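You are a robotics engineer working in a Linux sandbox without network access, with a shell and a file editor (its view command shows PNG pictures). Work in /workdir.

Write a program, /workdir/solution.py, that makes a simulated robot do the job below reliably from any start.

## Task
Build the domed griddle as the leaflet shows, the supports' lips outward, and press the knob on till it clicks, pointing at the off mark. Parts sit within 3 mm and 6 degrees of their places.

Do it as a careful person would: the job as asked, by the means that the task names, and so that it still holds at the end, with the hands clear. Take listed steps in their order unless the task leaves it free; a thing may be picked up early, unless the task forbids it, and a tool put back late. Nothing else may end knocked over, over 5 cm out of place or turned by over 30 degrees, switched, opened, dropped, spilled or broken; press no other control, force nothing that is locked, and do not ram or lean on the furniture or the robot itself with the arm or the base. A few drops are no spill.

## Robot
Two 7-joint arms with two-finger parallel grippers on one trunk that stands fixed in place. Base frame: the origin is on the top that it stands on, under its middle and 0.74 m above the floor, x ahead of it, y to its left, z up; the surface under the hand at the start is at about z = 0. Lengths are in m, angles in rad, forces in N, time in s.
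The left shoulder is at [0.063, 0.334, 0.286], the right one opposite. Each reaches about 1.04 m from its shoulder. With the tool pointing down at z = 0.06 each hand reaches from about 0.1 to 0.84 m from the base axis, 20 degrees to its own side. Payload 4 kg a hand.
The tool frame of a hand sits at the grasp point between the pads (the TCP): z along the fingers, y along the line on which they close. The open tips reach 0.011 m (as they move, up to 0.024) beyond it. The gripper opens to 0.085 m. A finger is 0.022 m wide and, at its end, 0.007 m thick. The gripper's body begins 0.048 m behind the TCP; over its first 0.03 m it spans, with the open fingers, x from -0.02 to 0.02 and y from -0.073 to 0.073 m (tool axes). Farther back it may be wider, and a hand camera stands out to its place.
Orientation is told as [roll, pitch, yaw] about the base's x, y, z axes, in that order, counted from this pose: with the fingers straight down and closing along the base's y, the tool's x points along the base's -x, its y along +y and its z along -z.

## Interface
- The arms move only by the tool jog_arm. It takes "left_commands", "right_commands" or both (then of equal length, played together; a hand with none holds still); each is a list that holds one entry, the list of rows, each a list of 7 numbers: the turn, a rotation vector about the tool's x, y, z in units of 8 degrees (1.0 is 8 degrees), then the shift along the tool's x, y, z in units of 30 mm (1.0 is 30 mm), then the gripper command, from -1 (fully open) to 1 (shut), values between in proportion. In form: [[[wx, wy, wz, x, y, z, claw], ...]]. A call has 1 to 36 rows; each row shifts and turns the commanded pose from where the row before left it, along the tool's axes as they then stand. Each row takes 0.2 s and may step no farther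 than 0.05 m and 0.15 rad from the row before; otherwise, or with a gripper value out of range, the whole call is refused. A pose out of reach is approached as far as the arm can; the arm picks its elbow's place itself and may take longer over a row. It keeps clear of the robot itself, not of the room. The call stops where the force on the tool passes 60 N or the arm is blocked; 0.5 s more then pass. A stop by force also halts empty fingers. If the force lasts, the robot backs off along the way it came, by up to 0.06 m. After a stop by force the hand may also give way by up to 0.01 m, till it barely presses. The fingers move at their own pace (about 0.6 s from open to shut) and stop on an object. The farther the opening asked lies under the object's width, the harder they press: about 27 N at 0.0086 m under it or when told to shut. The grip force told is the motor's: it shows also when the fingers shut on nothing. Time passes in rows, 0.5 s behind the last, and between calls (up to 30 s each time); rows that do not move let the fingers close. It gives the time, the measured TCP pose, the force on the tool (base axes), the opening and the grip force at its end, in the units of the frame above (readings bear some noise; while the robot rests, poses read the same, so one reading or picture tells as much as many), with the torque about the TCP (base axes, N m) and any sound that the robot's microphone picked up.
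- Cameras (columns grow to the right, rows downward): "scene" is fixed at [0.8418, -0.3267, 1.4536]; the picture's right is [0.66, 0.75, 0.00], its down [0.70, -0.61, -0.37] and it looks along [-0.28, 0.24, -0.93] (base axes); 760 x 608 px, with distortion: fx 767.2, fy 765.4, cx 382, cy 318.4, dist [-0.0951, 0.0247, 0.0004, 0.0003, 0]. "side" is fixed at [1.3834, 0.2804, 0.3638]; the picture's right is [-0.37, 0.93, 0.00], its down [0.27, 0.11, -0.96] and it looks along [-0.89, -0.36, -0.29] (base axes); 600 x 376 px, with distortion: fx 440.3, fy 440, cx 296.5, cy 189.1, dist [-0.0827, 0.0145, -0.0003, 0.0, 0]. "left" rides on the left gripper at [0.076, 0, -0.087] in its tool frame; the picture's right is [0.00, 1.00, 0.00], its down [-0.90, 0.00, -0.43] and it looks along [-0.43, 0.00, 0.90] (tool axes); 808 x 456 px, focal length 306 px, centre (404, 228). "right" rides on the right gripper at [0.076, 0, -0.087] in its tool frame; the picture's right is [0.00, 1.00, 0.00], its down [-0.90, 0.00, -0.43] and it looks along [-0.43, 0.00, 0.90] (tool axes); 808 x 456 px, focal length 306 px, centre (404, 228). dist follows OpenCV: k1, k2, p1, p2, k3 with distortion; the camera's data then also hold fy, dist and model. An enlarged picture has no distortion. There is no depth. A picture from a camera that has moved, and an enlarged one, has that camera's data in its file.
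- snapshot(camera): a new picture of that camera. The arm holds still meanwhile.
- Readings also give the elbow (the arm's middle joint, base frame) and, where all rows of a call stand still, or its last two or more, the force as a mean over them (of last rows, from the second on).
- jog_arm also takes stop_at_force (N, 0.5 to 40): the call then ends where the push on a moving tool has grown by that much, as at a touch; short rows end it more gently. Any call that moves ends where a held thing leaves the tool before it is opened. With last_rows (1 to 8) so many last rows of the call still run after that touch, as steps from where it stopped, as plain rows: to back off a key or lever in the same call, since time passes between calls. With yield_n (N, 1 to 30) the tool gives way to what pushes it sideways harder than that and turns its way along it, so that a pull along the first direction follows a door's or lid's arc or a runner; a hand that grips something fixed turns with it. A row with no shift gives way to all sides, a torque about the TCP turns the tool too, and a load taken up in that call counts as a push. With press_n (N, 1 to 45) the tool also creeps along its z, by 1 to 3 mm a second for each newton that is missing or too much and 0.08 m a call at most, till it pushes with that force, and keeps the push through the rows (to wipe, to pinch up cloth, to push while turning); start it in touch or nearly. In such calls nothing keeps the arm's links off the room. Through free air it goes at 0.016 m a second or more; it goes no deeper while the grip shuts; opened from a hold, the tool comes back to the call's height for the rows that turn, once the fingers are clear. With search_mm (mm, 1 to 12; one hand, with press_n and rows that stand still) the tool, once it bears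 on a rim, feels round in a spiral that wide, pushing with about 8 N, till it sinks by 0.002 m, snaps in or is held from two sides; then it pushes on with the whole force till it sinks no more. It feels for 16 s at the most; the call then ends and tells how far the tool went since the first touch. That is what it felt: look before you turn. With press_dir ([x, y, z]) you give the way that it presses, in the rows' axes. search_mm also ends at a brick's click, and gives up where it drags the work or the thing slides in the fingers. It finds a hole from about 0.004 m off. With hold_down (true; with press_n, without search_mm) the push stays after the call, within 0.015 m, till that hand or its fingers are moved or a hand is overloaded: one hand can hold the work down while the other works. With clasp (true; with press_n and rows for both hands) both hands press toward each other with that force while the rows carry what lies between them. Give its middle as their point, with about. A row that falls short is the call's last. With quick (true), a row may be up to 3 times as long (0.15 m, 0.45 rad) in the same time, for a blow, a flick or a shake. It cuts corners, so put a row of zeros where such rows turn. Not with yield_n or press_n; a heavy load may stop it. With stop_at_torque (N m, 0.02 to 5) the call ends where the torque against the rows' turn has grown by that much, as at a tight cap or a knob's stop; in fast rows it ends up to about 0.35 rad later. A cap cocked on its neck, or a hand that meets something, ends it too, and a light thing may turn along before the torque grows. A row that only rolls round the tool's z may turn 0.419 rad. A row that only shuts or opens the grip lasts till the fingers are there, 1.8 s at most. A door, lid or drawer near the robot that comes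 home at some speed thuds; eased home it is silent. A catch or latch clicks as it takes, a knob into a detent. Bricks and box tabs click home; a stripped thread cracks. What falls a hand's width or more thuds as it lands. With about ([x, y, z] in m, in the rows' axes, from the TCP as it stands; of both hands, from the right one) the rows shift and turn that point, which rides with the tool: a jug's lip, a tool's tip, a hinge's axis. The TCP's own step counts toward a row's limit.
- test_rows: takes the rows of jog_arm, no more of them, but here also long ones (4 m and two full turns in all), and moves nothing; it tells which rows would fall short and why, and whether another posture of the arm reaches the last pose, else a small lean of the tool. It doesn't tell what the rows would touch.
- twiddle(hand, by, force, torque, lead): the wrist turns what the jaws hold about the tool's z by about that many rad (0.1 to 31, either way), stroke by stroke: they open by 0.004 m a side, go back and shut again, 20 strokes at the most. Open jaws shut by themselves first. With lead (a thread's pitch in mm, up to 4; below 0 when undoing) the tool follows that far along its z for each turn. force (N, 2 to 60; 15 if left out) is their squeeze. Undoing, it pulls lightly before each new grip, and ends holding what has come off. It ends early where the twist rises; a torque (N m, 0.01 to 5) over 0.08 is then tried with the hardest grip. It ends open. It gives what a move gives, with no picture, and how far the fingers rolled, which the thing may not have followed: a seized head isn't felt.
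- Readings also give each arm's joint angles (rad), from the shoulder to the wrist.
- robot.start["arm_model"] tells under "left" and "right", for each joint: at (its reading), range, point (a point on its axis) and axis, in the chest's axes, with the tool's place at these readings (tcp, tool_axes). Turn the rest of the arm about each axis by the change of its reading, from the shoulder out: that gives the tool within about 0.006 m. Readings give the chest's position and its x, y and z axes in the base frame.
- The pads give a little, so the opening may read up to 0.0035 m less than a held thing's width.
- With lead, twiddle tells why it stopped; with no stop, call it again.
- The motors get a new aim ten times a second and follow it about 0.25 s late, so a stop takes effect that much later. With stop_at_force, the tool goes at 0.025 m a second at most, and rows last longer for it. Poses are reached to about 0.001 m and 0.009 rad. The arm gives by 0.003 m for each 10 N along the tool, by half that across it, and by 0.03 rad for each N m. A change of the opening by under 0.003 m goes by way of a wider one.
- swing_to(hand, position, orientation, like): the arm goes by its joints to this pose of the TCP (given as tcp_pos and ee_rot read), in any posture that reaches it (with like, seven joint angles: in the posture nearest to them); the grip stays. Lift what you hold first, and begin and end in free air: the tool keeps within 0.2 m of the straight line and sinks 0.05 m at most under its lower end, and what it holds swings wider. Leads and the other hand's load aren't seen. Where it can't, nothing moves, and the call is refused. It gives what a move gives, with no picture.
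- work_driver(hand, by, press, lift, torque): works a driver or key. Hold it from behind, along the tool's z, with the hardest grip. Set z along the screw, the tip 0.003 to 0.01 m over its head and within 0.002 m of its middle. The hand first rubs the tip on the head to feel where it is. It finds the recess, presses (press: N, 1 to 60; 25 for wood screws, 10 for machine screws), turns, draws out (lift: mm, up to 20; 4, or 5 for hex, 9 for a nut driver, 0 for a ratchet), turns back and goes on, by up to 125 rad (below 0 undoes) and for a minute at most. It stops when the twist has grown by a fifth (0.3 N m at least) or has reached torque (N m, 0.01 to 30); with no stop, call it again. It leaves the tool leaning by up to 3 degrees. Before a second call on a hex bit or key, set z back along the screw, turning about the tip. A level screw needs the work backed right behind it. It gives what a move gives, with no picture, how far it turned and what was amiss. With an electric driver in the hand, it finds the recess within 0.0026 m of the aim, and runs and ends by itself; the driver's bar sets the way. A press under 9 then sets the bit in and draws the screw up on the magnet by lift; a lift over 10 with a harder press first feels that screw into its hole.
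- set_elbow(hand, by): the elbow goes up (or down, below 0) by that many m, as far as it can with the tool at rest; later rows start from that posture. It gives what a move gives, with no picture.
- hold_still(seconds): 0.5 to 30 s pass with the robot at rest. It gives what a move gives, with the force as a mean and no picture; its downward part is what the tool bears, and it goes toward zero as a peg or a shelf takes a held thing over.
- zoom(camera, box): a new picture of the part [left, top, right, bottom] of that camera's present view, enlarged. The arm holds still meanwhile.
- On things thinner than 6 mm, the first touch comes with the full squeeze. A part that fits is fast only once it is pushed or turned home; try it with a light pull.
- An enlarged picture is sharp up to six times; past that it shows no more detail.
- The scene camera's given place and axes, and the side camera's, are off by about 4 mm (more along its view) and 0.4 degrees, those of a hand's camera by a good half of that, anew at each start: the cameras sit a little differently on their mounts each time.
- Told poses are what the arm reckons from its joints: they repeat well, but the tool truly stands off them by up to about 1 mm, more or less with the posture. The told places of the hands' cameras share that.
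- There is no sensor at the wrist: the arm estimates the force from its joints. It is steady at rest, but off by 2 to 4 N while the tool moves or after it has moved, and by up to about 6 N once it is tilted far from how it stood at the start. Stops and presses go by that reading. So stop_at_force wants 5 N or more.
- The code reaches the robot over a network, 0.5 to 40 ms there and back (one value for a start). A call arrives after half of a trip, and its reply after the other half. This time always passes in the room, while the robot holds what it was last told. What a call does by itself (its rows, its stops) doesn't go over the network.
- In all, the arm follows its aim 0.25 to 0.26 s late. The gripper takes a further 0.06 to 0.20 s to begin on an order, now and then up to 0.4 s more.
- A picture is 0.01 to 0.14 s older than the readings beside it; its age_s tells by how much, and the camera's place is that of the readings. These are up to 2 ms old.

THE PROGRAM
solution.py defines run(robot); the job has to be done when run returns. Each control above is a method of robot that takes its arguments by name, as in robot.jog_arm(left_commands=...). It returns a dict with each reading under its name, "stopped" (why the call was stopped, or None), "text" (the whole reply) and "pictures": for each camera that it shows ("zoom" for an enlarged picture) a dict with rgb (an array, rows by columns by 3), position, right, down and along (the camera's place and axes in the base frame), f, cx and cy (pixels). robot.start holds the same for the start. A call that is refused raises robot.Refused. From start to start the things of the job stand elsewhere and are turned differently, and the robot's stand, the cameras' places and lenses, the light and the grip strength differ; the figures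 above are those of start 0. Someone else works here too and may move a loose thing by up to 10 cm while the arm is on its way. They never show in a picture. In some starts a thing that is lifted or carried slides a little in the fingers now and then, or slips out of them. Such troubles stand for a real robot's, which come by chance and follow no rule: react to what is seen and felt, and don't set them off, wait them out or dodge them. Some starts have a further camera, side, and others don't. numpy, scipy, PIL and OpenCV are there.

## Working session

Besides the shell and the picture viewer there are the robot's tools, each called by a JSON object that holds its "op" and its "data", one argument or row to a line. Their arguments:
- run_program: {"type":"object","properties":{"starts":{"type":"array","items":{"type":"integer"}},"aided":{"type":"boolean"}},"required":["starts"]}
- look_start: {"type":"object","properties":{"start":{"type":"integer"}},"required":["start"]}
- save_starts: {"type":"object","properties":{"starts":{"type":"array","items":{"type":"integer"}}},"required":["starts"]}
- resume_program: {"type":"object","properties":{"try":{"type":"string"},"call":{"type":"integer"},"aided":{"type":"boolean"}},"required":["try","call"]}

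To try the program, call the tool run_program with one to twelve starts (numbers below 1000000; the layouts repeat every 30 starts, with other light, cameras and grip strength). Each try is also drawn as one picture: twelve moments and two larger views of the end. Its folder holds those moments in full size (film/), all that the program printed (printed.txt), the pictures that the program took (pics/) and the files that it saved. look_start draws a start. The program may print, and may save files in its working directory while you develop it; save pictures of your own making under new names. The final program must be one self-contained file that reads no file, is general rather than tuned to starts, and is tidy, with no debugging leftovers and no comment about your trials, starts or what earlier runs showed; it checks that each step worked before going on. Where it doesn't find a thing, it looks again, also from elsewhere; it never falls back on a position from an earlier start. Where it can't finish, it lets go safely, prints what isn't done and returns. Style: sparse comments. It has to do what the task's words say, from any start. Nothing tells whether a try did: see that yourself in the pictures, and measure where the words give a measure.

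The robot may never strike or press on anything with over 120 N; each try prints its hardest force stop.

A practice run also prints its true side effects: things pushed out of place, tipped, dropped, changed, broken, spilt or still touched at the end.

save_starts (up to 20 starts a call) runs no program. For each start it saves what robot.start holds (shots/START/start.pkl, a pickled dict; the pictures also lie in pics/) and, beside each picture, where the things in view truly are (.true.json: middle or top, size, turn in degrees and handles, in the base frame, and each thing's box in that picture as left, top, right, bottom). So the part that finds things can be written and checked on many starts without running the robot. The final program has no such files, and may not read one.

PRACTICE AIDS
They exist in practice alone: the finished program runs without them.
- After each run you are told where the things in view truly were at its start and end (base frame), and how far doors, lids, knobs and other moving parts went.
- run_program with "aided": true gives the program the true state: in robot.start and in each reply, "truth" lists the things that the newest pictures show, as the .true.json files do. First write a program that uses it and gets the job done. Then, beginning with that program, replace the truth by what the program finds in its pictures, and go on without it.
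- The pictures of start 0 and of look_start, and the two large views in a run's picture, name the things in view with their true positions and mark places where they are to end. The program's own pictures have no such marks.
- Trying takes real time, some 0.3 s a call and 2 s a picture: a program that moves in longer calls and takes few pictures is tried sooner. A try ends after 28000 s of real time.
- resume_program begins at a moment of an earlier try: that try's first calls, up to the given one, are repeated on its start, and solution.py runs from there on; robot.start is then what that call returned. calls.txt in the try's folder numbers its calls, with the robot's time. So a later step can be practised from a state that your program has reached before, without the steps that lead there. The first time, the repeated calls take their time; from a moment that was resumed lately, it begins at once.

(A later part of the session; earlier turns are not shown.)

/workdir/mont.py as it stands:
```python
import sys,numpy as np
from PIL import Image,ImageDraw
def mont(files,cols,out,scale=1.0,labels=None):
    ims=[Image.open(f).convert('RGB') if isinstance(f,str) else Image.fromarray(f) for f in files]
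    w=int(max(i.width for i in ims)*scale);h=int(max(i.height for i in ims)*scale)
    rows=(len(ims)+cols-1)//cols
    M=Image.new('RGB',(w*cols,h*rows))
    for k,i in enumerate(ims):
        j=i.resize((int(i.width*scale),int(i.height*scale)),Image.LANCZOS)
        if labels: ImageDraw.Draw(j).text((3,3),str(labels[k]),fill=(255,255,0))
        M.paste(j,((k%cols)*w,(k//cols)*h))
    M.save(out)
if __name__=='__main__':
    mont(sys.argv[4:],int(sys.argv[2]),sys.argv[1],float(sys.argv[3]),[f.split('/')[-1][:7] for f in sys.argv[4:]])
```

View /workdir/v/a.png

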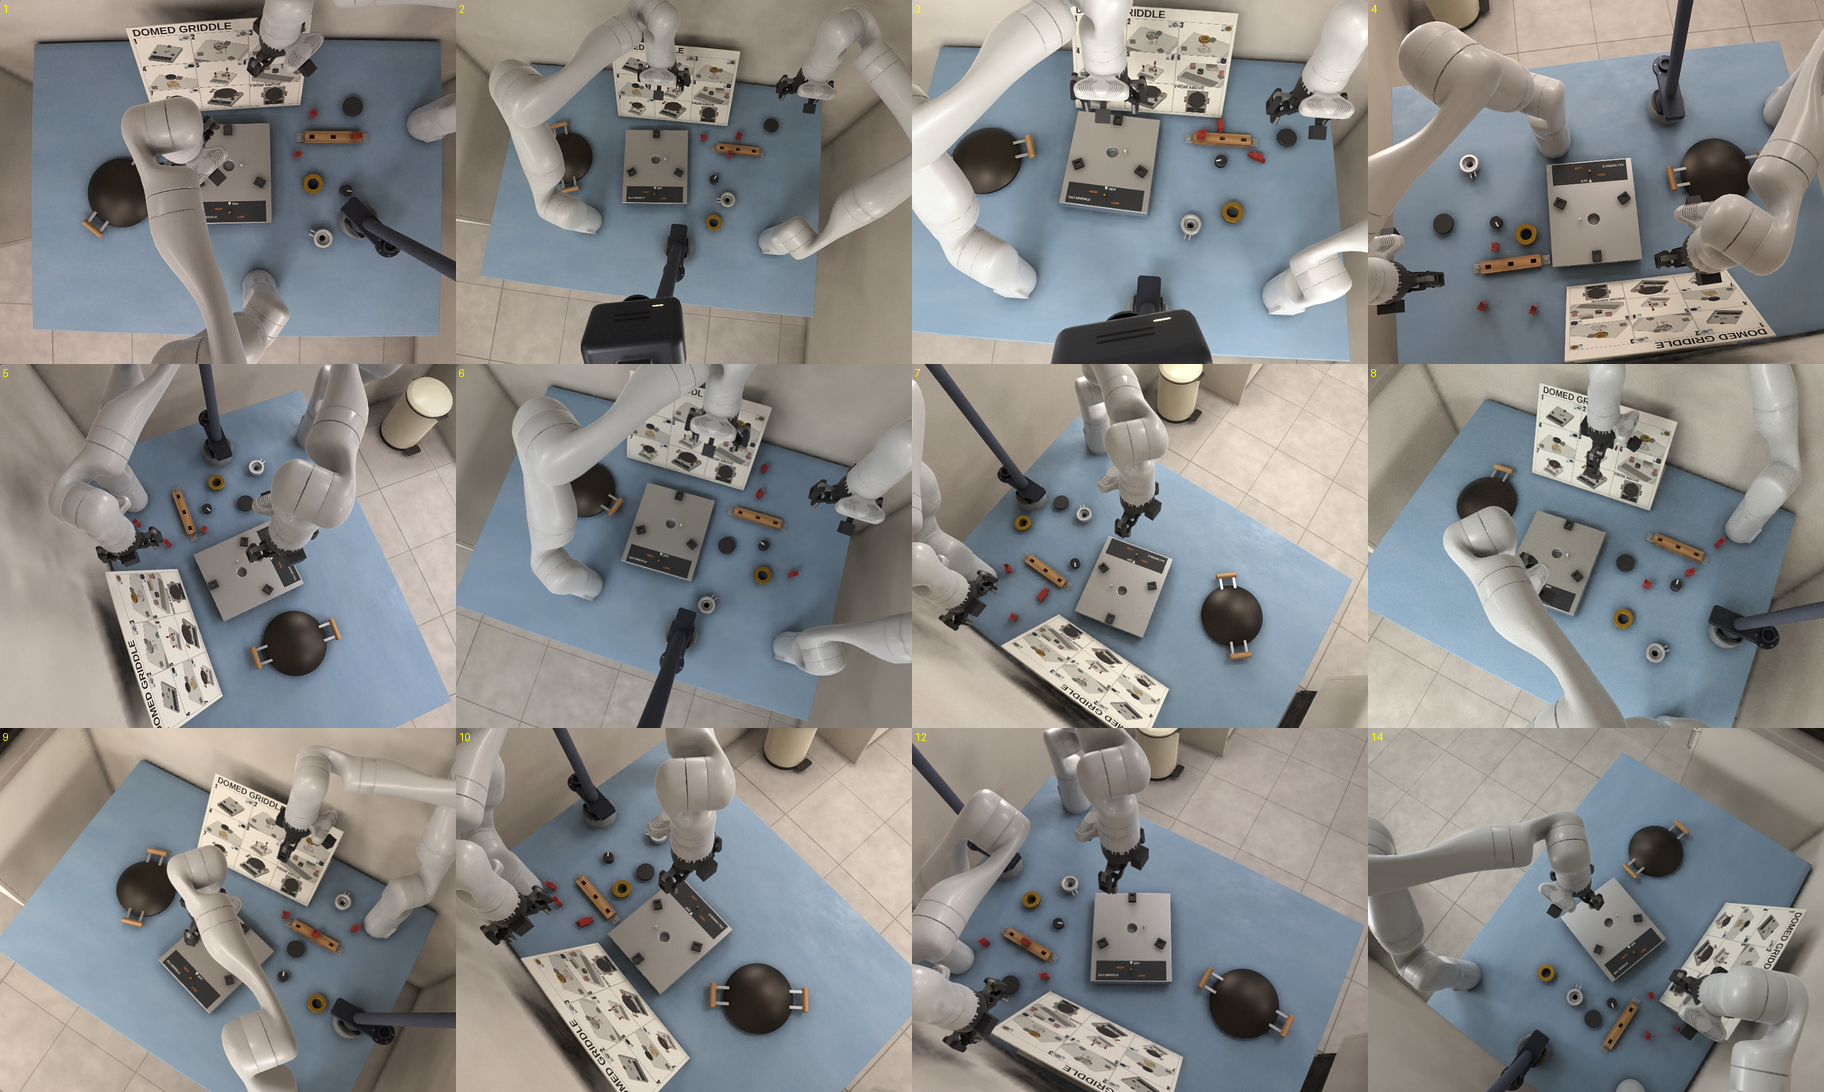

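View /workdir/v/b.png

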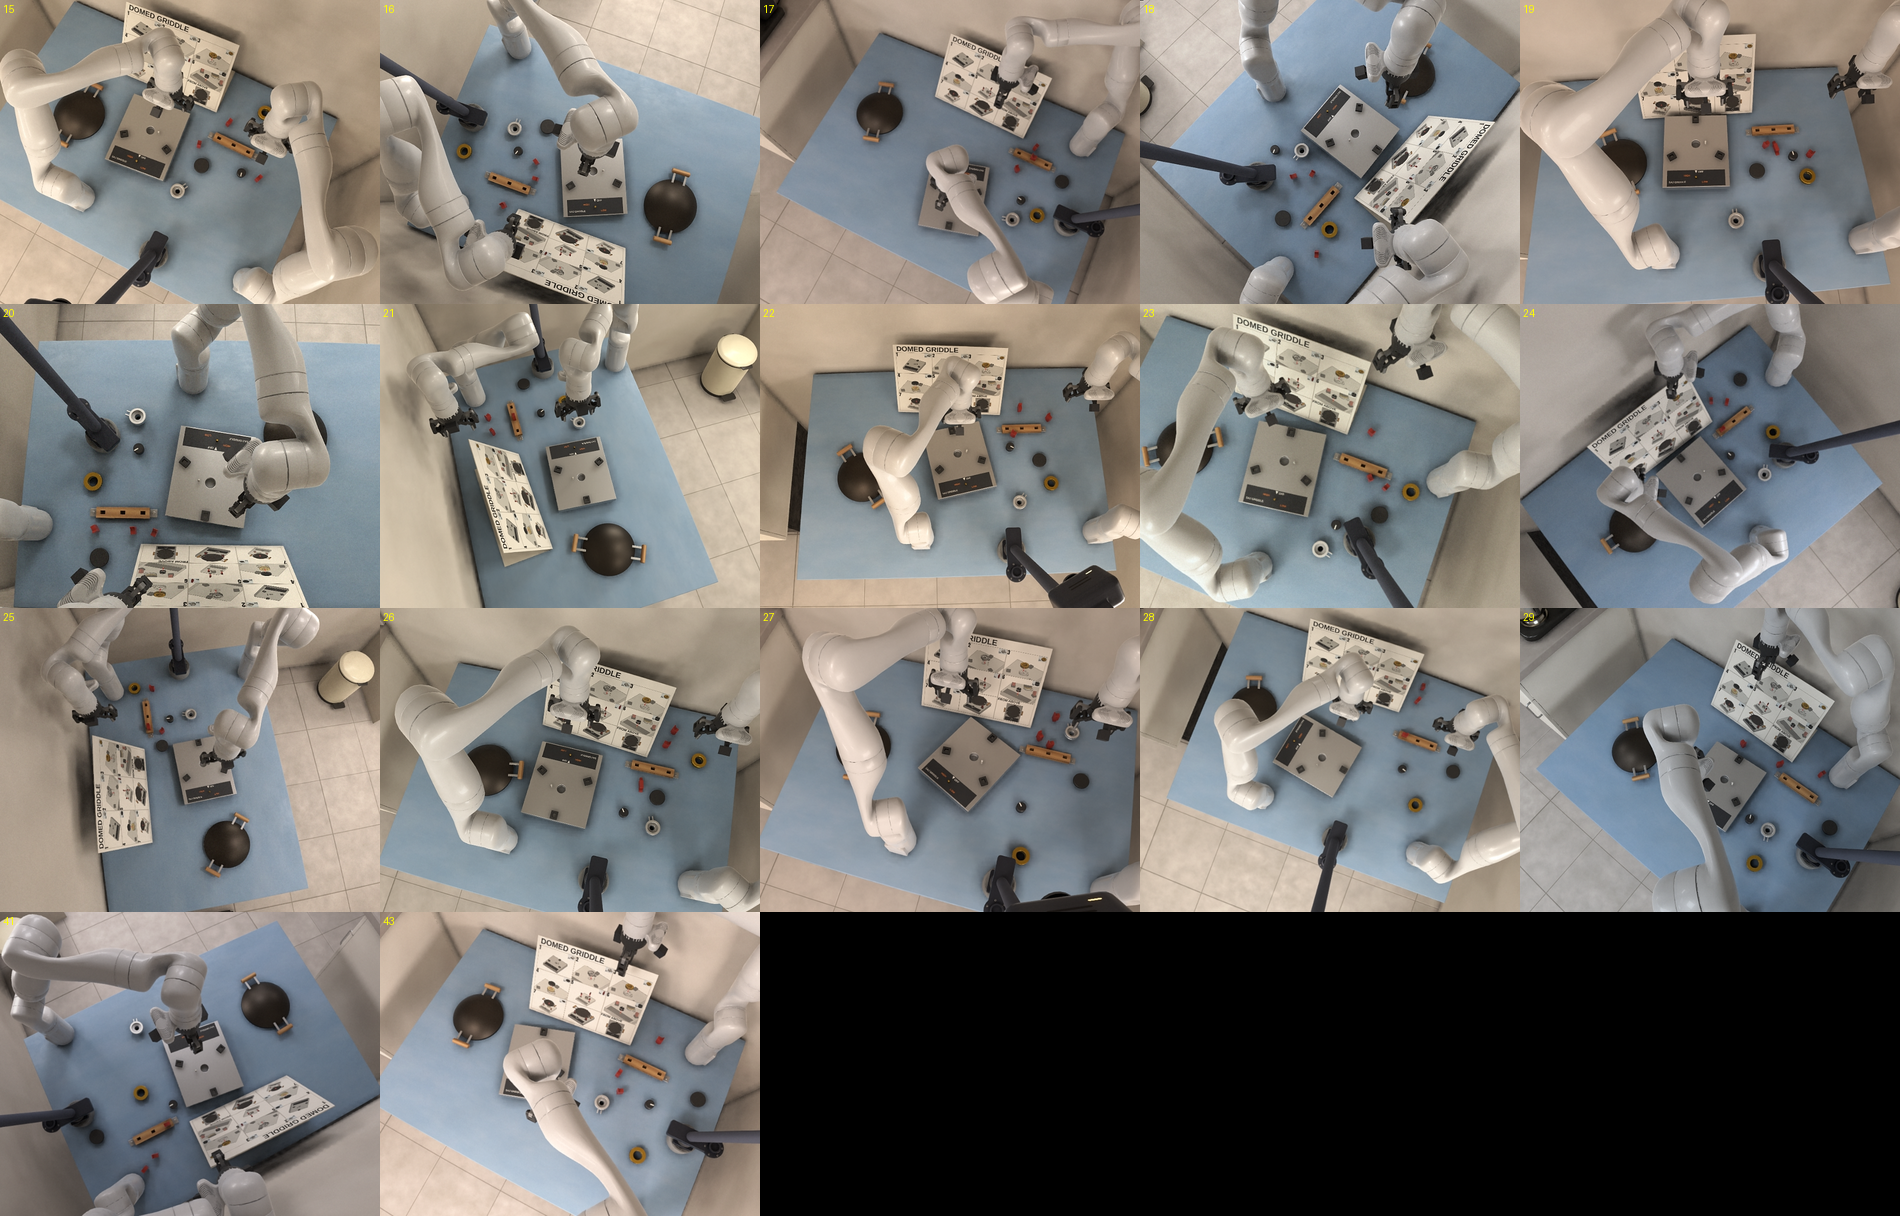

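```bash
cd /workdir; cat > solution.py <<'E'
import numpy as np
def run(robot):
    # panels of the leaflet
    for cx,cy in [(352,95),(428,118),(505,140),(338,148),(415,170),(492,192),(325,192),(398,215),(472,240)]:
        robot.zoom(camera='scene',box=[cx-50,cy-40,cx+50,cy+40])
E
```

```text
(no output)
```

{"op": "run_program", "data": {
  "starts": [43]
}}

```text
start 43: the program ran to its end; ended at 0 s after 9 calls; force stops 0; side effects: none; picture: runs/004_start43/film.png
truly, at the start (base frame, m): griddle base middle [0.573, -0.019, 0.034], turned -162.0 degrees; burner body middle [0.303, 0.015, 0.016], turned 100.0 degrees; flame ring middle [0.117, 0.119, 0.011], turned 54.0 degrees; burner cap middle [-0.003, -0.16, 0.009], turned -158.0 degrees; dome support middle [0.295, -0.115, 0.026], turned -103.0 degrees; dome support middle [0.264, -0.057, 0.026], turned 30.0 degrees; dome support middle [0.211, -0.304, 0.026], turned 174.0 degrees; griddle dome middle [0.883, -0.091, 0.028], turned 93.0 degrees; control knob middle [0.149, -0.064, 0.011], turned 95.0 degrees; leaflet middle [0.518, -0.323, 0.133], turned -175.0 degrees
truly, at the end (base frame, m): griddle base middle [0.573, -0.019, 0.034], turned -162.0 degrees; burner body middle [0.303, 0.015, 0.016], turned 100.0 degrees; flame ring middle [0.117, 0.119, 0.011], turned 54.0 degrees; burner cap middle [-0.003, -0.16, 0.009], turned -158.0 degrees; dome support middle [0.295, -0.115, 0.026], turned -103.0 degrees; dome support middle [0.264, -0.057, 0.026], turned 30.0 degrees; dome support middle [0.211, -0.304, 0.026], turned 174.0 degrees; griddle dome middle [0.883, -0.091, 0.028], turned 93.0 degrees; control knob middle [0.149, -0.064, 0.011], turned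 95.0 degrees; leaflet middle [0.518, -0.323, 0.133], turned -175.0 degrees
```

```bash
cd /workdir; d=$(ls -d runs/*start43|tail -1); python3 mont.py v/a.png 3 0.8 $d/pics/00[1-9]_zoom.png
```

```text
(no output)
```

View /workdir/v/a.png

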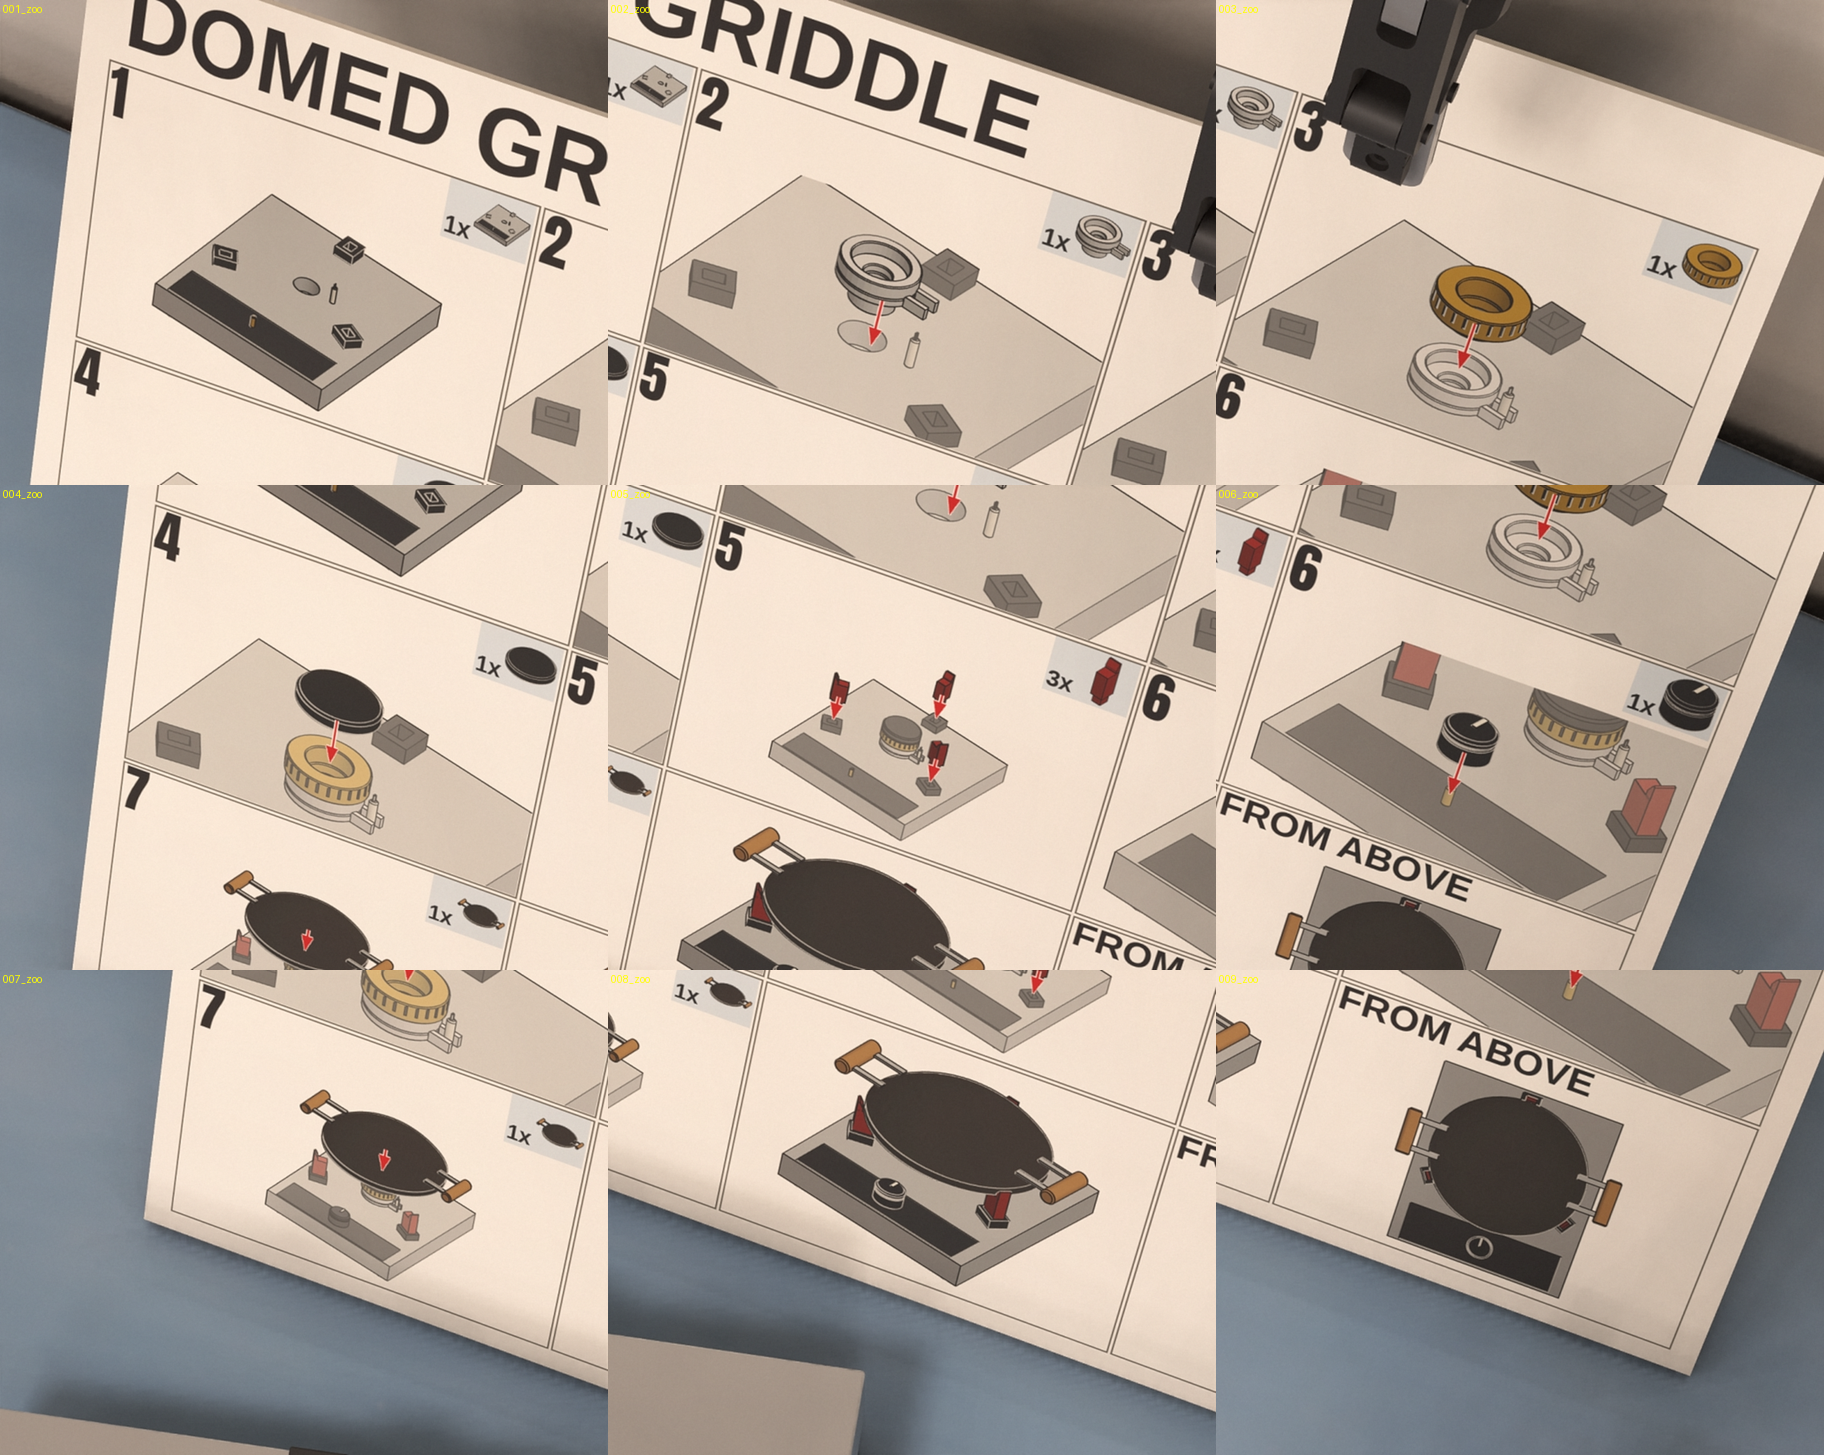

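```bash
cd /workdir; cat > lib0.py <<'E'
import numpy as np, cv2, pickle
from scipy.spatial.transform import Rotation as Rot
R0=np.diag([-1.,1.,-1.])
CAM=np.array([0.076,0,-0.087])
def rv(v): return Rot.from_rotvec(v).as_matrix()
def rz(a): return rv([0,0,a])
def pose_of(r,h):
    return np.array(r[h+'_tcp_pos'],float), Rot.from_euler('xyz',r[h+'_ee_rot']).as_matrix()@R0
def down(yaw,pitch=0.): return rz(yaw)@rv([0,pitch,0])@R0
class B:
    def __init__(s,robot):
        s.robot=robot; s.r=robot.start; s.claw={'left':-1.,'right':-1.}; s.log=[]
    def pose(s,h): return pose_of(s.r,h)
    def rows(s,h,p,R,claw,step=0.04,turn=0.13,start=None):
        p0,Ra=start or s.pose(h)
        w=Rot.from_matrix(Ra.T@R).as_rotvec()
        n=int(max(1,np.ceil(np.linalg.norm(p-p0)/step),np.ceil(np.linalg.norm(w)/turn)))
        out=[]
        for i in range(n):
            Ri=Ra@rv(w*i/n)
            out.append([float(x) for x in np.r_[w/n/np.radians(8),Ri.T@(p-p0)/n/0.03,claw]])
        return out
    def jog(s,h,rows,**k):
        for i in range(0,len(rows),36):
            s.r=s.robot.jog_arm(**{h+'_commands':[rows[i:i+36]]},**k)
            if s.r['stopped']: print('STOP',s.r['stopped']); break
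        return s.r
    def go(s,h,p,R=None,claw=None,step=0.04,**k):
        p=np.array(p,float)
        if R is None: R=s.pose(h)[1]
        if claw is not None: s.claw[h]=claw
        s.jog(h,s.rows(h,p,R,s.claw[h],step),**k)
        q,Q=s.pose(h)
        print('go',h,np.round(p,4),'err mm',np.round((q-p)*1e3,1),'rot',np.round(Rot.from_matrix(Q@R.T).as_rotvec(),3),'F',s.r[h+'_ft_force'],'gap',s.r[h+'_finger_gap'],'q',s.r[h+'_joint angles'],'t',s.r['clock'])
        return s.r
    def grip(s,h,claw):
        s.claw[h]=claw
        s.jog(h,[[0,0,0,0,0,0,claw]])
        print('grip',h,s.r[h+'_finger_gap'],s.r[h+'_grip_force'])
    def zoom(s,h,pt,half):
        p,R=s.pose(h)
        c=p+R@CAM; A=R@np.array([[0,1,0],[-.9026,0,-.4305],[-.4305,0,.9026]]).T
        v=A.T@(np.array(pt)-c); u=305.7*v[:2]/v[2]+[404,228]; k=305.7*half/v[2]
        box=[int(u[0]-k*1.77),int(u[1]-k),int(u[0]+k*1.77),int(u[1]+k)]
        box=[max(box[0],0),max(box[1],0),min(box[2],808),min(box[3],456)]
        return s.robot.zoom(camera=h,box=box)['pictures']['zoom']
E
cat > e1.py <<'E'
def run(robot):
    b=B(robot)
    b.go('right',[0.25,-0.45,0.36])
    print(b.r['text']); print(b.r.keys(), b.r['pictures'].keys())
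    h='left'
    # base close ups
    b.go(h,[0.47,-0.06,0.16],down(0))
    robot.snapshot(camera=h)
    b.zoom(h,[0.495,-0.10,0.04],0.03)
    b.zoom(h,[0.495,0.015,0.04],0.03)
    b.go(h,[0.45,0.04,0.11],down(0))
    b.zoom(h,[0.495,0.015,0.045],0.02)
    b.zoom(h,[0.41,-0.06,0.05],0.025)
    b.go(h,[0.41,0.129,0.08],down(0))
    b.zoom(h,[0.414,0.129,0.016],0.035)
    b.go(h,[0.36,0.129,0.06],down(0,-0.7))
    b.zoom(h,[0.414,0.129,0.016],0.035)
    b.go(h,[0.36,0.129,0.2],down(0))
    b.go(h,[0.7,0.0,0.2],down(0))
    b.zoom(h,[0.79,-0.035,0.03],0.13)
    b.zoom(h,[0.79-0.076,-0.035-0.105,0.04],0.05)
    b.go(h,[0.4,0.2,0.3],down(0))
    h='right'
    b.go(h,[0.224,-0.322,0.08],down(0))
    b.zoom(h,[0.224,-0.322,0.011],0.035)
    b.go(h,[0.224,-0.2,0.15],down(0))
    b.go(h,[0.25,-0.119,0.09],down(0))
    b.zoom(h,[0.269,-0.119,0.007],0.03)
    b.zoom(h,[0.285,-0.079,0.011],0.025)
    b.go(h,[0.22,-0.147,0.11],down(0.8))
    b.zoom(h,[0.158,-0.147,0.026],0.035)
    b.go(h,[0.17,-0.21,0.11],down(1.57))
    b.zoom(h,[0.158,-0.147,0.026],0.035)
    b.zoom(h,[0.201,0.029,0.009],0.035)
E
cat lib0.py e1.py > solution.py
```

```text
(no output)
```

{"op": "run_program", "data": {
  "starts": [0],
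  "aided": true
}}

```text
start 0: the program ran to its end; ended at 26 s after 28 calls; force stops 0; side effects: none; picture: runs/005_start0/film.png
truly, at the start (base frame, m): griddle base middle [0.495, -0.087, 0.034], turned -179.0 degrees; burner body middle [0.414, 0.129, 0.016], turned 19.0 degrees; flame ring middle [0.224, -0.322, 0.011], turned -129.0 degrees; burner cap middle [0.201, 0.029, 0.009], turned -97.0 degrees; dome support middle [0.269, -0.119, 0.007], turned -137.0 degrees; dome support middle [0.158, -0.147, 0.026], turned -177.0 degrees; dome support middle [0.048, -0.101, 0.026], turned 45.0 degrees; griddle dome middle [0.791, -0.035, 0.028], turned 54.0 degrees; control knob middle [0.285, -0.079, 0.011], turned -63.0 degrees; leaflet middle [0.542, -0.357, 0.133], turned 177.0 degrees
truly, at the end (base frame, m): griddle base middle [0.495, -0.087, 0.034], turned -179.0 degrees; burner body middle [0.414, 0.129, 0.016], turned 19.0 degrees; flame ring middle [0.224, -0.322, 0.011], turned -129.0 degrees; burner cap middle [0.201, 0.029, 0.009], turned -97.0 degrees; dome support middle [0.269, -0.119, 0.007], turned -137.0 degrees; dome support middle [0.158, -0.147, 0.026], turned -177.0 degrees; dome support middle [0.048, -0.101, 0.026], turned 45.0 degrees; griddle dome middle [0.791, -0.035, 0.028], turned 54.0 degrees; control knob middle [0.285, -0.079, 0.011], turned -63.0 degrees; leaflet middle [0.542, -0.357, 0.133], turned 177.0 degrees
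topped', 'text', 'clock', 'left_tcp_pos', 'left_ee_rot', 'left_ft_force', 'left_ft_torque', 'left_finger_gap', 'left_grip_force', 'left_joint angles', 'left_elbow', 'right_tcp_pos', 'right_ee_rot', 'right_ft_force', 'right_ft_torque', 'right_finger_gap', 'right_grip_force', 'right_joint angles', 'right_elbow', "right joints allow a turn about the tool's z of", 'chest position', 'chest axes', 'stops so far', 'stopped in row 3 (right hand)', 'truth', 'pictures']) dict_keys([])
go left [ 0.47 -0.06  0.16] err mm [-0.6 -0.8  0.3] rot [0.002 0.    0.   ] F [-0.5, 0.5, -0.2] gap 0.085 q [0.719, 0.731, -0.079, 1.267, 0.059, 1.147, 2.34] t 3.4
go left [0.45 0.04 0.11] err mm [0.1 1.1 0.1] rot [-0.004 -0.002 -0.   ] F [-0.2, 0.9, 0.7] gap 0.085 q [0.583, 0.632, -0.079, 1.656, 0.059, 0.852, 2.457] t 4.5
go left [0.41  0.129 0.08 ] err mm [-0.5 -0.1  0. ] rot [-0.004 -0.002 -0.   ] F [0.4, 1.0, 1.0] gap 0.085 q [0.443, 0.553, -0.101, 1.969, 0.089, 0.621, 2.539] t 5.7
go left [0.36  0.129 0.06 ] err mm [ 8.8 -0.7  3.1] rot [0.004 0.122 0.003] F [-1.5, 1.4, 0.1] gap 0.085 q [1.487, 0.681, 0.726, 2.529, -0.133, -0.284, 2.313] t 8.2
go left [0.36  0.129 0.2  ] err mm [-0.4  0.4  0.4] rot [ 0.002 -0.007 -0.007] F [-0.5, 0.6, 0.5] gap 0.085 q [0.911, 0.255, 0.396, 1.957, -0.113, 0.949, 2.688] t 10.0
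go left [0.7 0.  0.2] err mm [-17.2   8.   -2.3] rot [-0.002 -0.     0.009] F [-0.6, 0.7, 0.9] gap 0.085 q [0.482, 1.243, 0.377, 0.038, -0.375, 1.861, 2.665] t 13.4
go left [0.4 0.2 0.3] err mm [0.7 1.2 0.1] rot [-0.002  0.002 -0.007] F [-1.1, 0.2, -0.3] gap 0.085 q [0.653, 0.152, 0.349, 1.724, -0.056, 1.278, 2.859] t 17.3
go right [ 0.224 -0.322  0.08 ] err mm [  9.8 -13.8  56.5] rot [ 0.024 -0.005  0.004] F [-0.9, 1.0, -1.6] gap 0.085 q [-1.857, -0.297, -1.431, 2.529, -0.492, 0.723, -2.321] t 19.8
go right [ 0.224 -0.2    0.15 ] err mm [0.4 0.4 0. ] rot [-0.004 -0.005 -0.   ] F [0.4, -1.5, 0.3] gap 0.085 q [-1.285, -0.667, -1.295, 2.414, -0.742, 1.07, -2.672] t 21.1
go right [ 0.25  -0.119  0.09 ] err mm [-0.7 -0.3 -0.2] rot [0.    0.005 0.   ] F [-0.3, -0.8, 0.0] gap 0.085 q [-1.422, -0.852, -1.658, 2.306, -1.035, 1.063, -2.731] t 22.4
go right [ 0.22  -0.147  0.11 ] err mm [ 1.1 -0.7  0.4] rot [ 0.007 -0.003 -0.003] F [0.8, -0.2, -0.1] gap 0.085 q [-1.335, -0.618, -1.672, 2.4, -0.859, 0.876, -2.068] t 24.5
go right [ 0.17 -0.21  0.11] err mm [17.6 22.2  1.2] rot [-0.004  0.003 -0.254] F [-0.7, 0.3, 0.3] gap 0.085 q [-1.232, -0.578, -1.52, 2.531, -0.82, 0.84, -1.477] t 26.3
```

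```bash
cd /workdir; d=$(ls -d runs/*|tail -1); cat $d/printed.txt; ls $d/pics | grep png | tr '\n' ' '
```

```text
STOP stopped in row 3 (right hand): the arm was blocked (hand on something outside); the commanded pose is now the measured one
go right [ 0.25 -0.45  0.36] err mm [18.3 43.8  4.4] rot [-0.013 -0.022  0.031] F [1.1, 7.0, 4.6] gap 0.0842 q [-1.688, -0.431, -0.773, 1.859, -0.311, 1.58, -2.155] t 1.7
clock: 1.7
left_tcp_pos: [0.4589, 0.0283, 0.3641]
left_ee_rot: [0.0, 0.0, 0.0]
left_ft_force: [-1.0, 0.5, -0.7]
left_ft_torque: [-0.08, -0.17, -0.01]
left_finger_gap: 0.085
left_grip_force: 0.1
left_joint angles: [0.604, 0.461, -0.073, 1.079, 0.033, 1.604, 2.473]
left_elbow: [0.216, 0.228, 0.6631]
right_tcp_pos: [0.2683, -0.4062, 0.3644]
right_ee_rot: [-0.011, -0.024, 0.033]
right_ft_force: [1.1, 7.0, 4.6]
right_ft_torque: [-0.62, 0.07, 0.29]
right_finger_gap: 0.0842
right_grip_force: 0.0
right_joint angles: [-1.688, -0.431, -0.773, 1.859, -0.311, 1.58, -2.155]
right_elbow: [0.0738, -0.1511, 0.6659]
right joints allow a turn about the tool's z of: [1.745, -5.76]
chest position: [0.0, -0.0002, 0.2858]
chest axes: [[1.0, -0.0001, 0.0], [0.0001, 1.0, -0.0001], [0.0, 0.0001, 1.0]]
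stops so far: 1
stopped in row 3 (right hand): the arm was blocked (hand on something outside); the commanded pose is now the measured one
dict_keys(['stopped', 'text', 'clock', 'left_tcp_pos', 'left_ee_rot', 'left_ft_force', 'left_ft_torque', 'left_finger_gap', 'left_grip_force', 'left_joint angles', 'left_elbow', 'right_tcp_pos', 'right_ee_rot', 'right_ft_force', 'right_ft_torque', 'right_finger_gap', 'right_grip_force', 'right_joint angles', 'right_elbow', "right joints allow a turn about the tool's z of", 'chest position', 'chest axes', 'stops so far', 'stopped in row 3 (right hand)', 'truth', 'pictures']) dict_keys([])
go left [ 0.47 -0.06  0.16] err mm [-0.6 -0.8  0.3] rot [0.002 0.    0.   ] F [-0.5, 0.5, -0.2] gap 0.085 q [0.719, 0.731, -0.079, 1.267, 0.059, 1.147, 2.34] t 3.4
go left [0.45 0.04 0.11] err mm [0.1 1.1 0.1] rot [-0.004 -0.002 -0.   ] F [-0.2, 0.9, 0.7] gap 0.085 q [0.583, 0.632, -0.079, 1.656, 0.059, 0.852, 2.457] t 4.5
go left [0.41  0.129 0.08 ] err mm [-0.5 -0.1  0. ] rot [-0.004 -0.002 -0.   ] F [0.4, 1.0, 1.0] gap 0.085 q [0.443, 0.553, -0.101, 1.969, 0.089, 0.621, 2.539] t 5.7
go left [0.36  0.129 0.06 ] err mm [ 8.8 -0.7  3.1] rot [0.004 0.122 0.003] F [-1.5, 1.4, 0.1] gap 0.085 q [1.487, 0.681, 0.726, 2.529, -0.133, -0.284, 2.313] t 8.2
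go left [0.36  0.129 0.2  ] err mm [-0.4  0.4  0.4] rot [ 0.002 -0.007 -0.007] F [-0.5, 0.6, 0.5] gap 0.085 q [0.911, 0.255, 0.396, 1.957, -0.113, 0.949, 2.688] t 10.0
go left [0.7 0.  0.2] err mm [-17.2   8.   -2.3] rot [-0.002 -0.     0.009] F [-0.6, 0.7, 0.9] gap 0.085 q [0.482, 1.243, 0.377, 0.038, -0.375, 1.861, 2.665] t 13.4
go left [0.4 0.2 0.3] err mm [0.7 1.2 0.1] rot [-0.002  0.002 -0.007] F [-1.1, 0.2, -0.3] gap 0.085 q [0.653, 0.152, 0.349, 1.724, -0.056, 1.278, 2.859] t 17.3
go right [ 0.224 -0.322  0.08 ] err mm [  9.8 -13.8  56.5] rot [ 0.024 -0.005  0.004] F [-0.9, 1.0, -1.6] gap 0.085 q [-1.857, -0.297, -1.431, 2.529, -0.492, 0.723, -2.321] t 19.8
go right [ 0.224 -0.2    0.15 ] err mm [0.4 0.4 0. ] rot [-0.004 -0.005 -0.   ] F [0.4, -1.5, 0.3] gap 0.085 q [-1.285, -0.667, -1.295, 2.414, -0.742, 1.07, -2.672] t 21.1
go right [ 0.25  -0.119  0.09 ] err mm [-0.7 -0.3 -0.2] rot [0.    0.005 0.   ] F [-0.3, -0.8, 0.0] gap 0.085 q [-1.422, -0.852, -1.658, 2.306, -1.035, 1.063, -2.731] t 22.4
go right [ 0.22  -0.147  0.11 ] err mm [ 1.1 -0.7  0.4] rot [ 0.007 -0.003 -0.003] F [0.8, -0.2, -0.1] gap 0.085 q [-1.335, -0.618, -1.672, 2.4, -0.859, 0.876, -2.068] t 24.5
go right [ 0.17 -0.21  0.11] err mm [17.6 22.2  1.2] rot [-0.004  0.003 -0.254] F [-0.7, 0.3, 0.3] gap 0.085 q [-1.232, -0.578, -1.52, 2.531, -0.82, 0.84, -1.477] t 26.3
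000_left.png 000_right.png 000_scene.png 000_side.png 003_left.png 004_zoom.png 005_zoom.png 007_zoom.png 008_zoom.png 011_zoom.png 013_zoom.png 017_zoom.png 018_zoom.png 022_zoom.png 025_zoom.png 026_zoom.png 028_zoom.png 031_zoom.png 032_zoom.png 
```

```bash
cd /workdir; d=$(ls -d runs/*|tail -1); python3 mont.py v/a.png 3 0.8 $d/pics/003_left.png $d/pics/*_zoom.png
```

```text
(no output)
```

View /workdir/v/a.png

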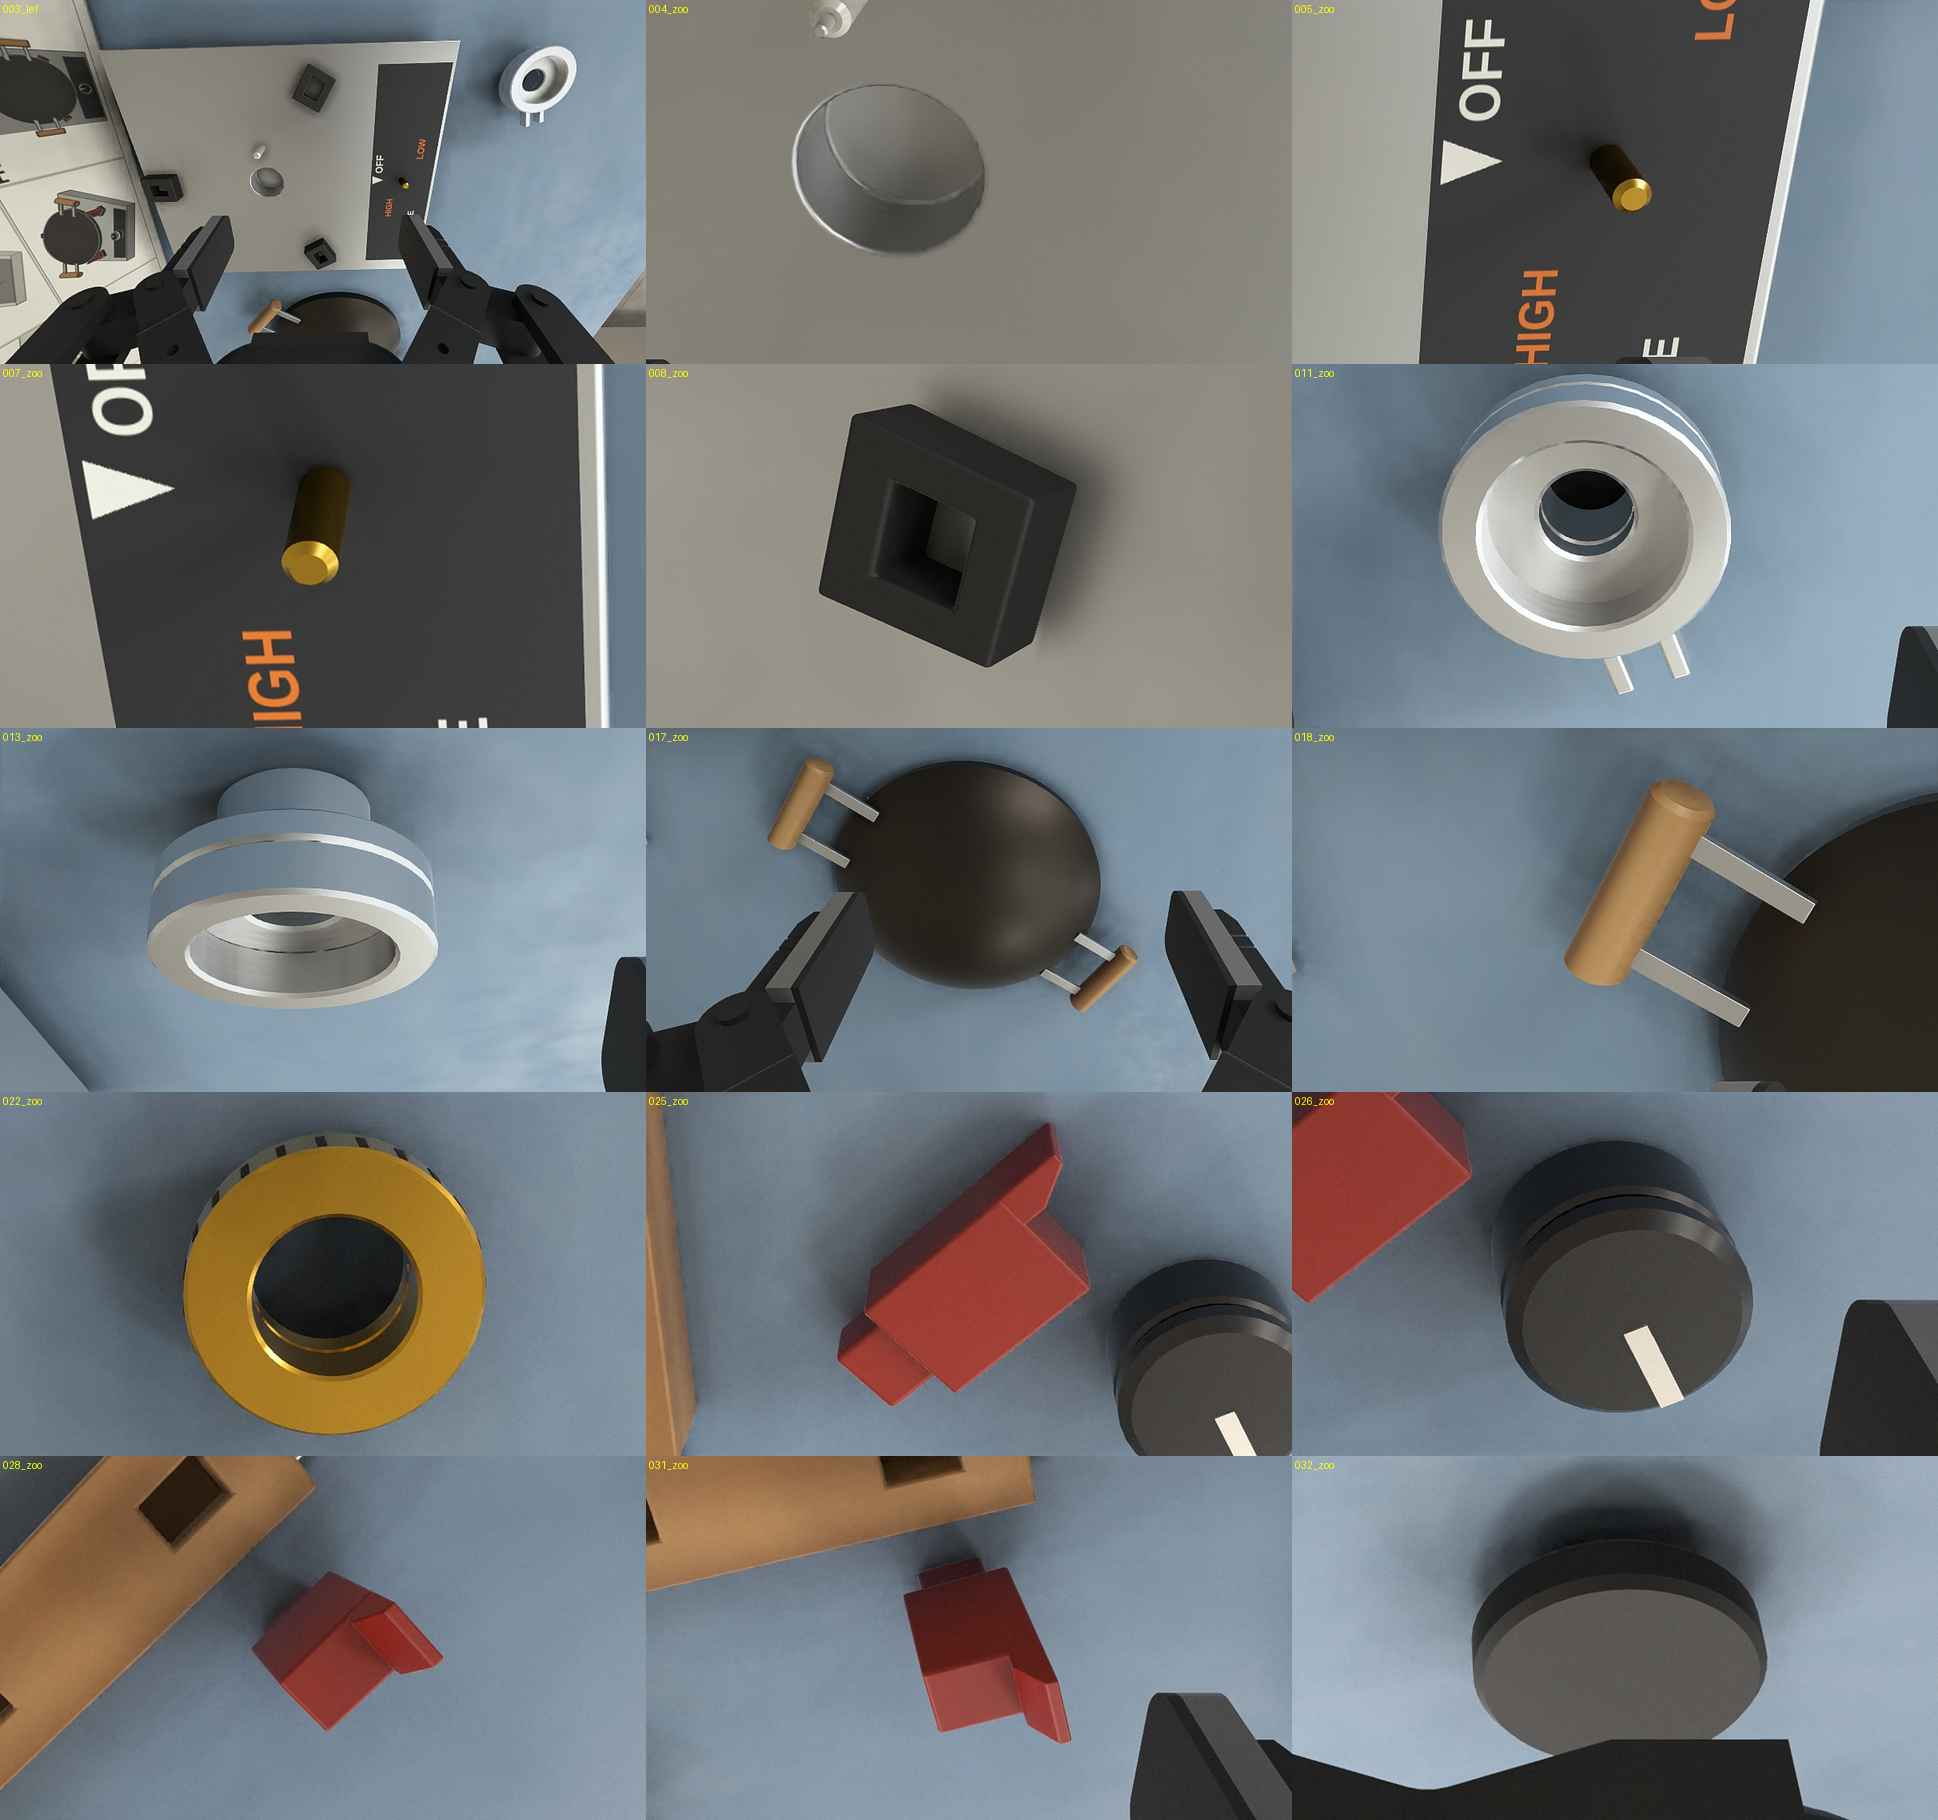

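```bash
cd /workdir; cat > e1.py <<'E'
def run(robot):
    b=B(robot)
    robot.zoom(camera='side',box=[290,0,410,80])
    h='right'
    r=robot.test_rows(right_commands=[b.rows(h,np.array([0.715,-0.14,0.15]),down(-0.63),-1,step=0.2,turn=0.5)]); print(r['text'])
    r=robot.test_rows(right_commands=[b.rows(h,np.array([0.915,-0.14,0.15]),down(-0.63),-1,step=0.2,turn=0.5)]); print(r['text'])
    b.go('left',[0.35,0.25,0.3],down(0))
    b.go('right',[0.35,-0.1,0.3],down(0))
    b.go('left',[0.35,0.1,0.33],down(-np.pi/2,-1.15))
    robot.snapshot(camera='left')
    b.go('right',[0.35,-0.1,0.3],down(-np.pi/2))
    robot.snapshot(camera='left')
    b.grip('right',1)
    robot.snapshot(camera='left'); robot.snapshot(camera='right')
    b.grip('right',0)
    robot.snapshot(camera='left'); robot.snapshot(camera='right')
    b.go('left',[0.35,0.25,0.3],down(0))
    a=np.radians(54); c=np.array([0.791,-0.035,0]); hd=c-0.13*np.array([np.cos(a),np.sin(a),0])
    t=b.r['clock']
    b.r=robot.swing_to(hand=h,position=list(hd+[0,0,0.15]),orientation=[0,0,a-np.pi/2]); print(b.r['text'][-400:], b.r['clock']-t)
    b.go(h,hd+[0,0,0.046],down(a-np.pi/2))
    b.grip(h,1)
    robot.snapshot(camera='right')
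    b.go(h,hd+[0,0,0.12],step=0.01)
    b.r=robot.hold_still(seconds=1); print(b.r['right_ft_force'],b.r['right_ft_torque'])
    r=robot.zoom(camera='side',box=[150,180,350,330]); print([t for t in r['truth'] if 'dome'==t['name'][-4:]])
    b.r=robot.hold_still(seconds=5); print(b.r['right_ft_force'],b.r['right_ft_torque'])
    r=robot.zoom(camera='side',box=[150,180,350,330]); print([t for t in r['truth'] if 'dome'==t['name'][-4:]])
E
cat lib0.py e1.py > solution.py
```

```text
(no output)
```

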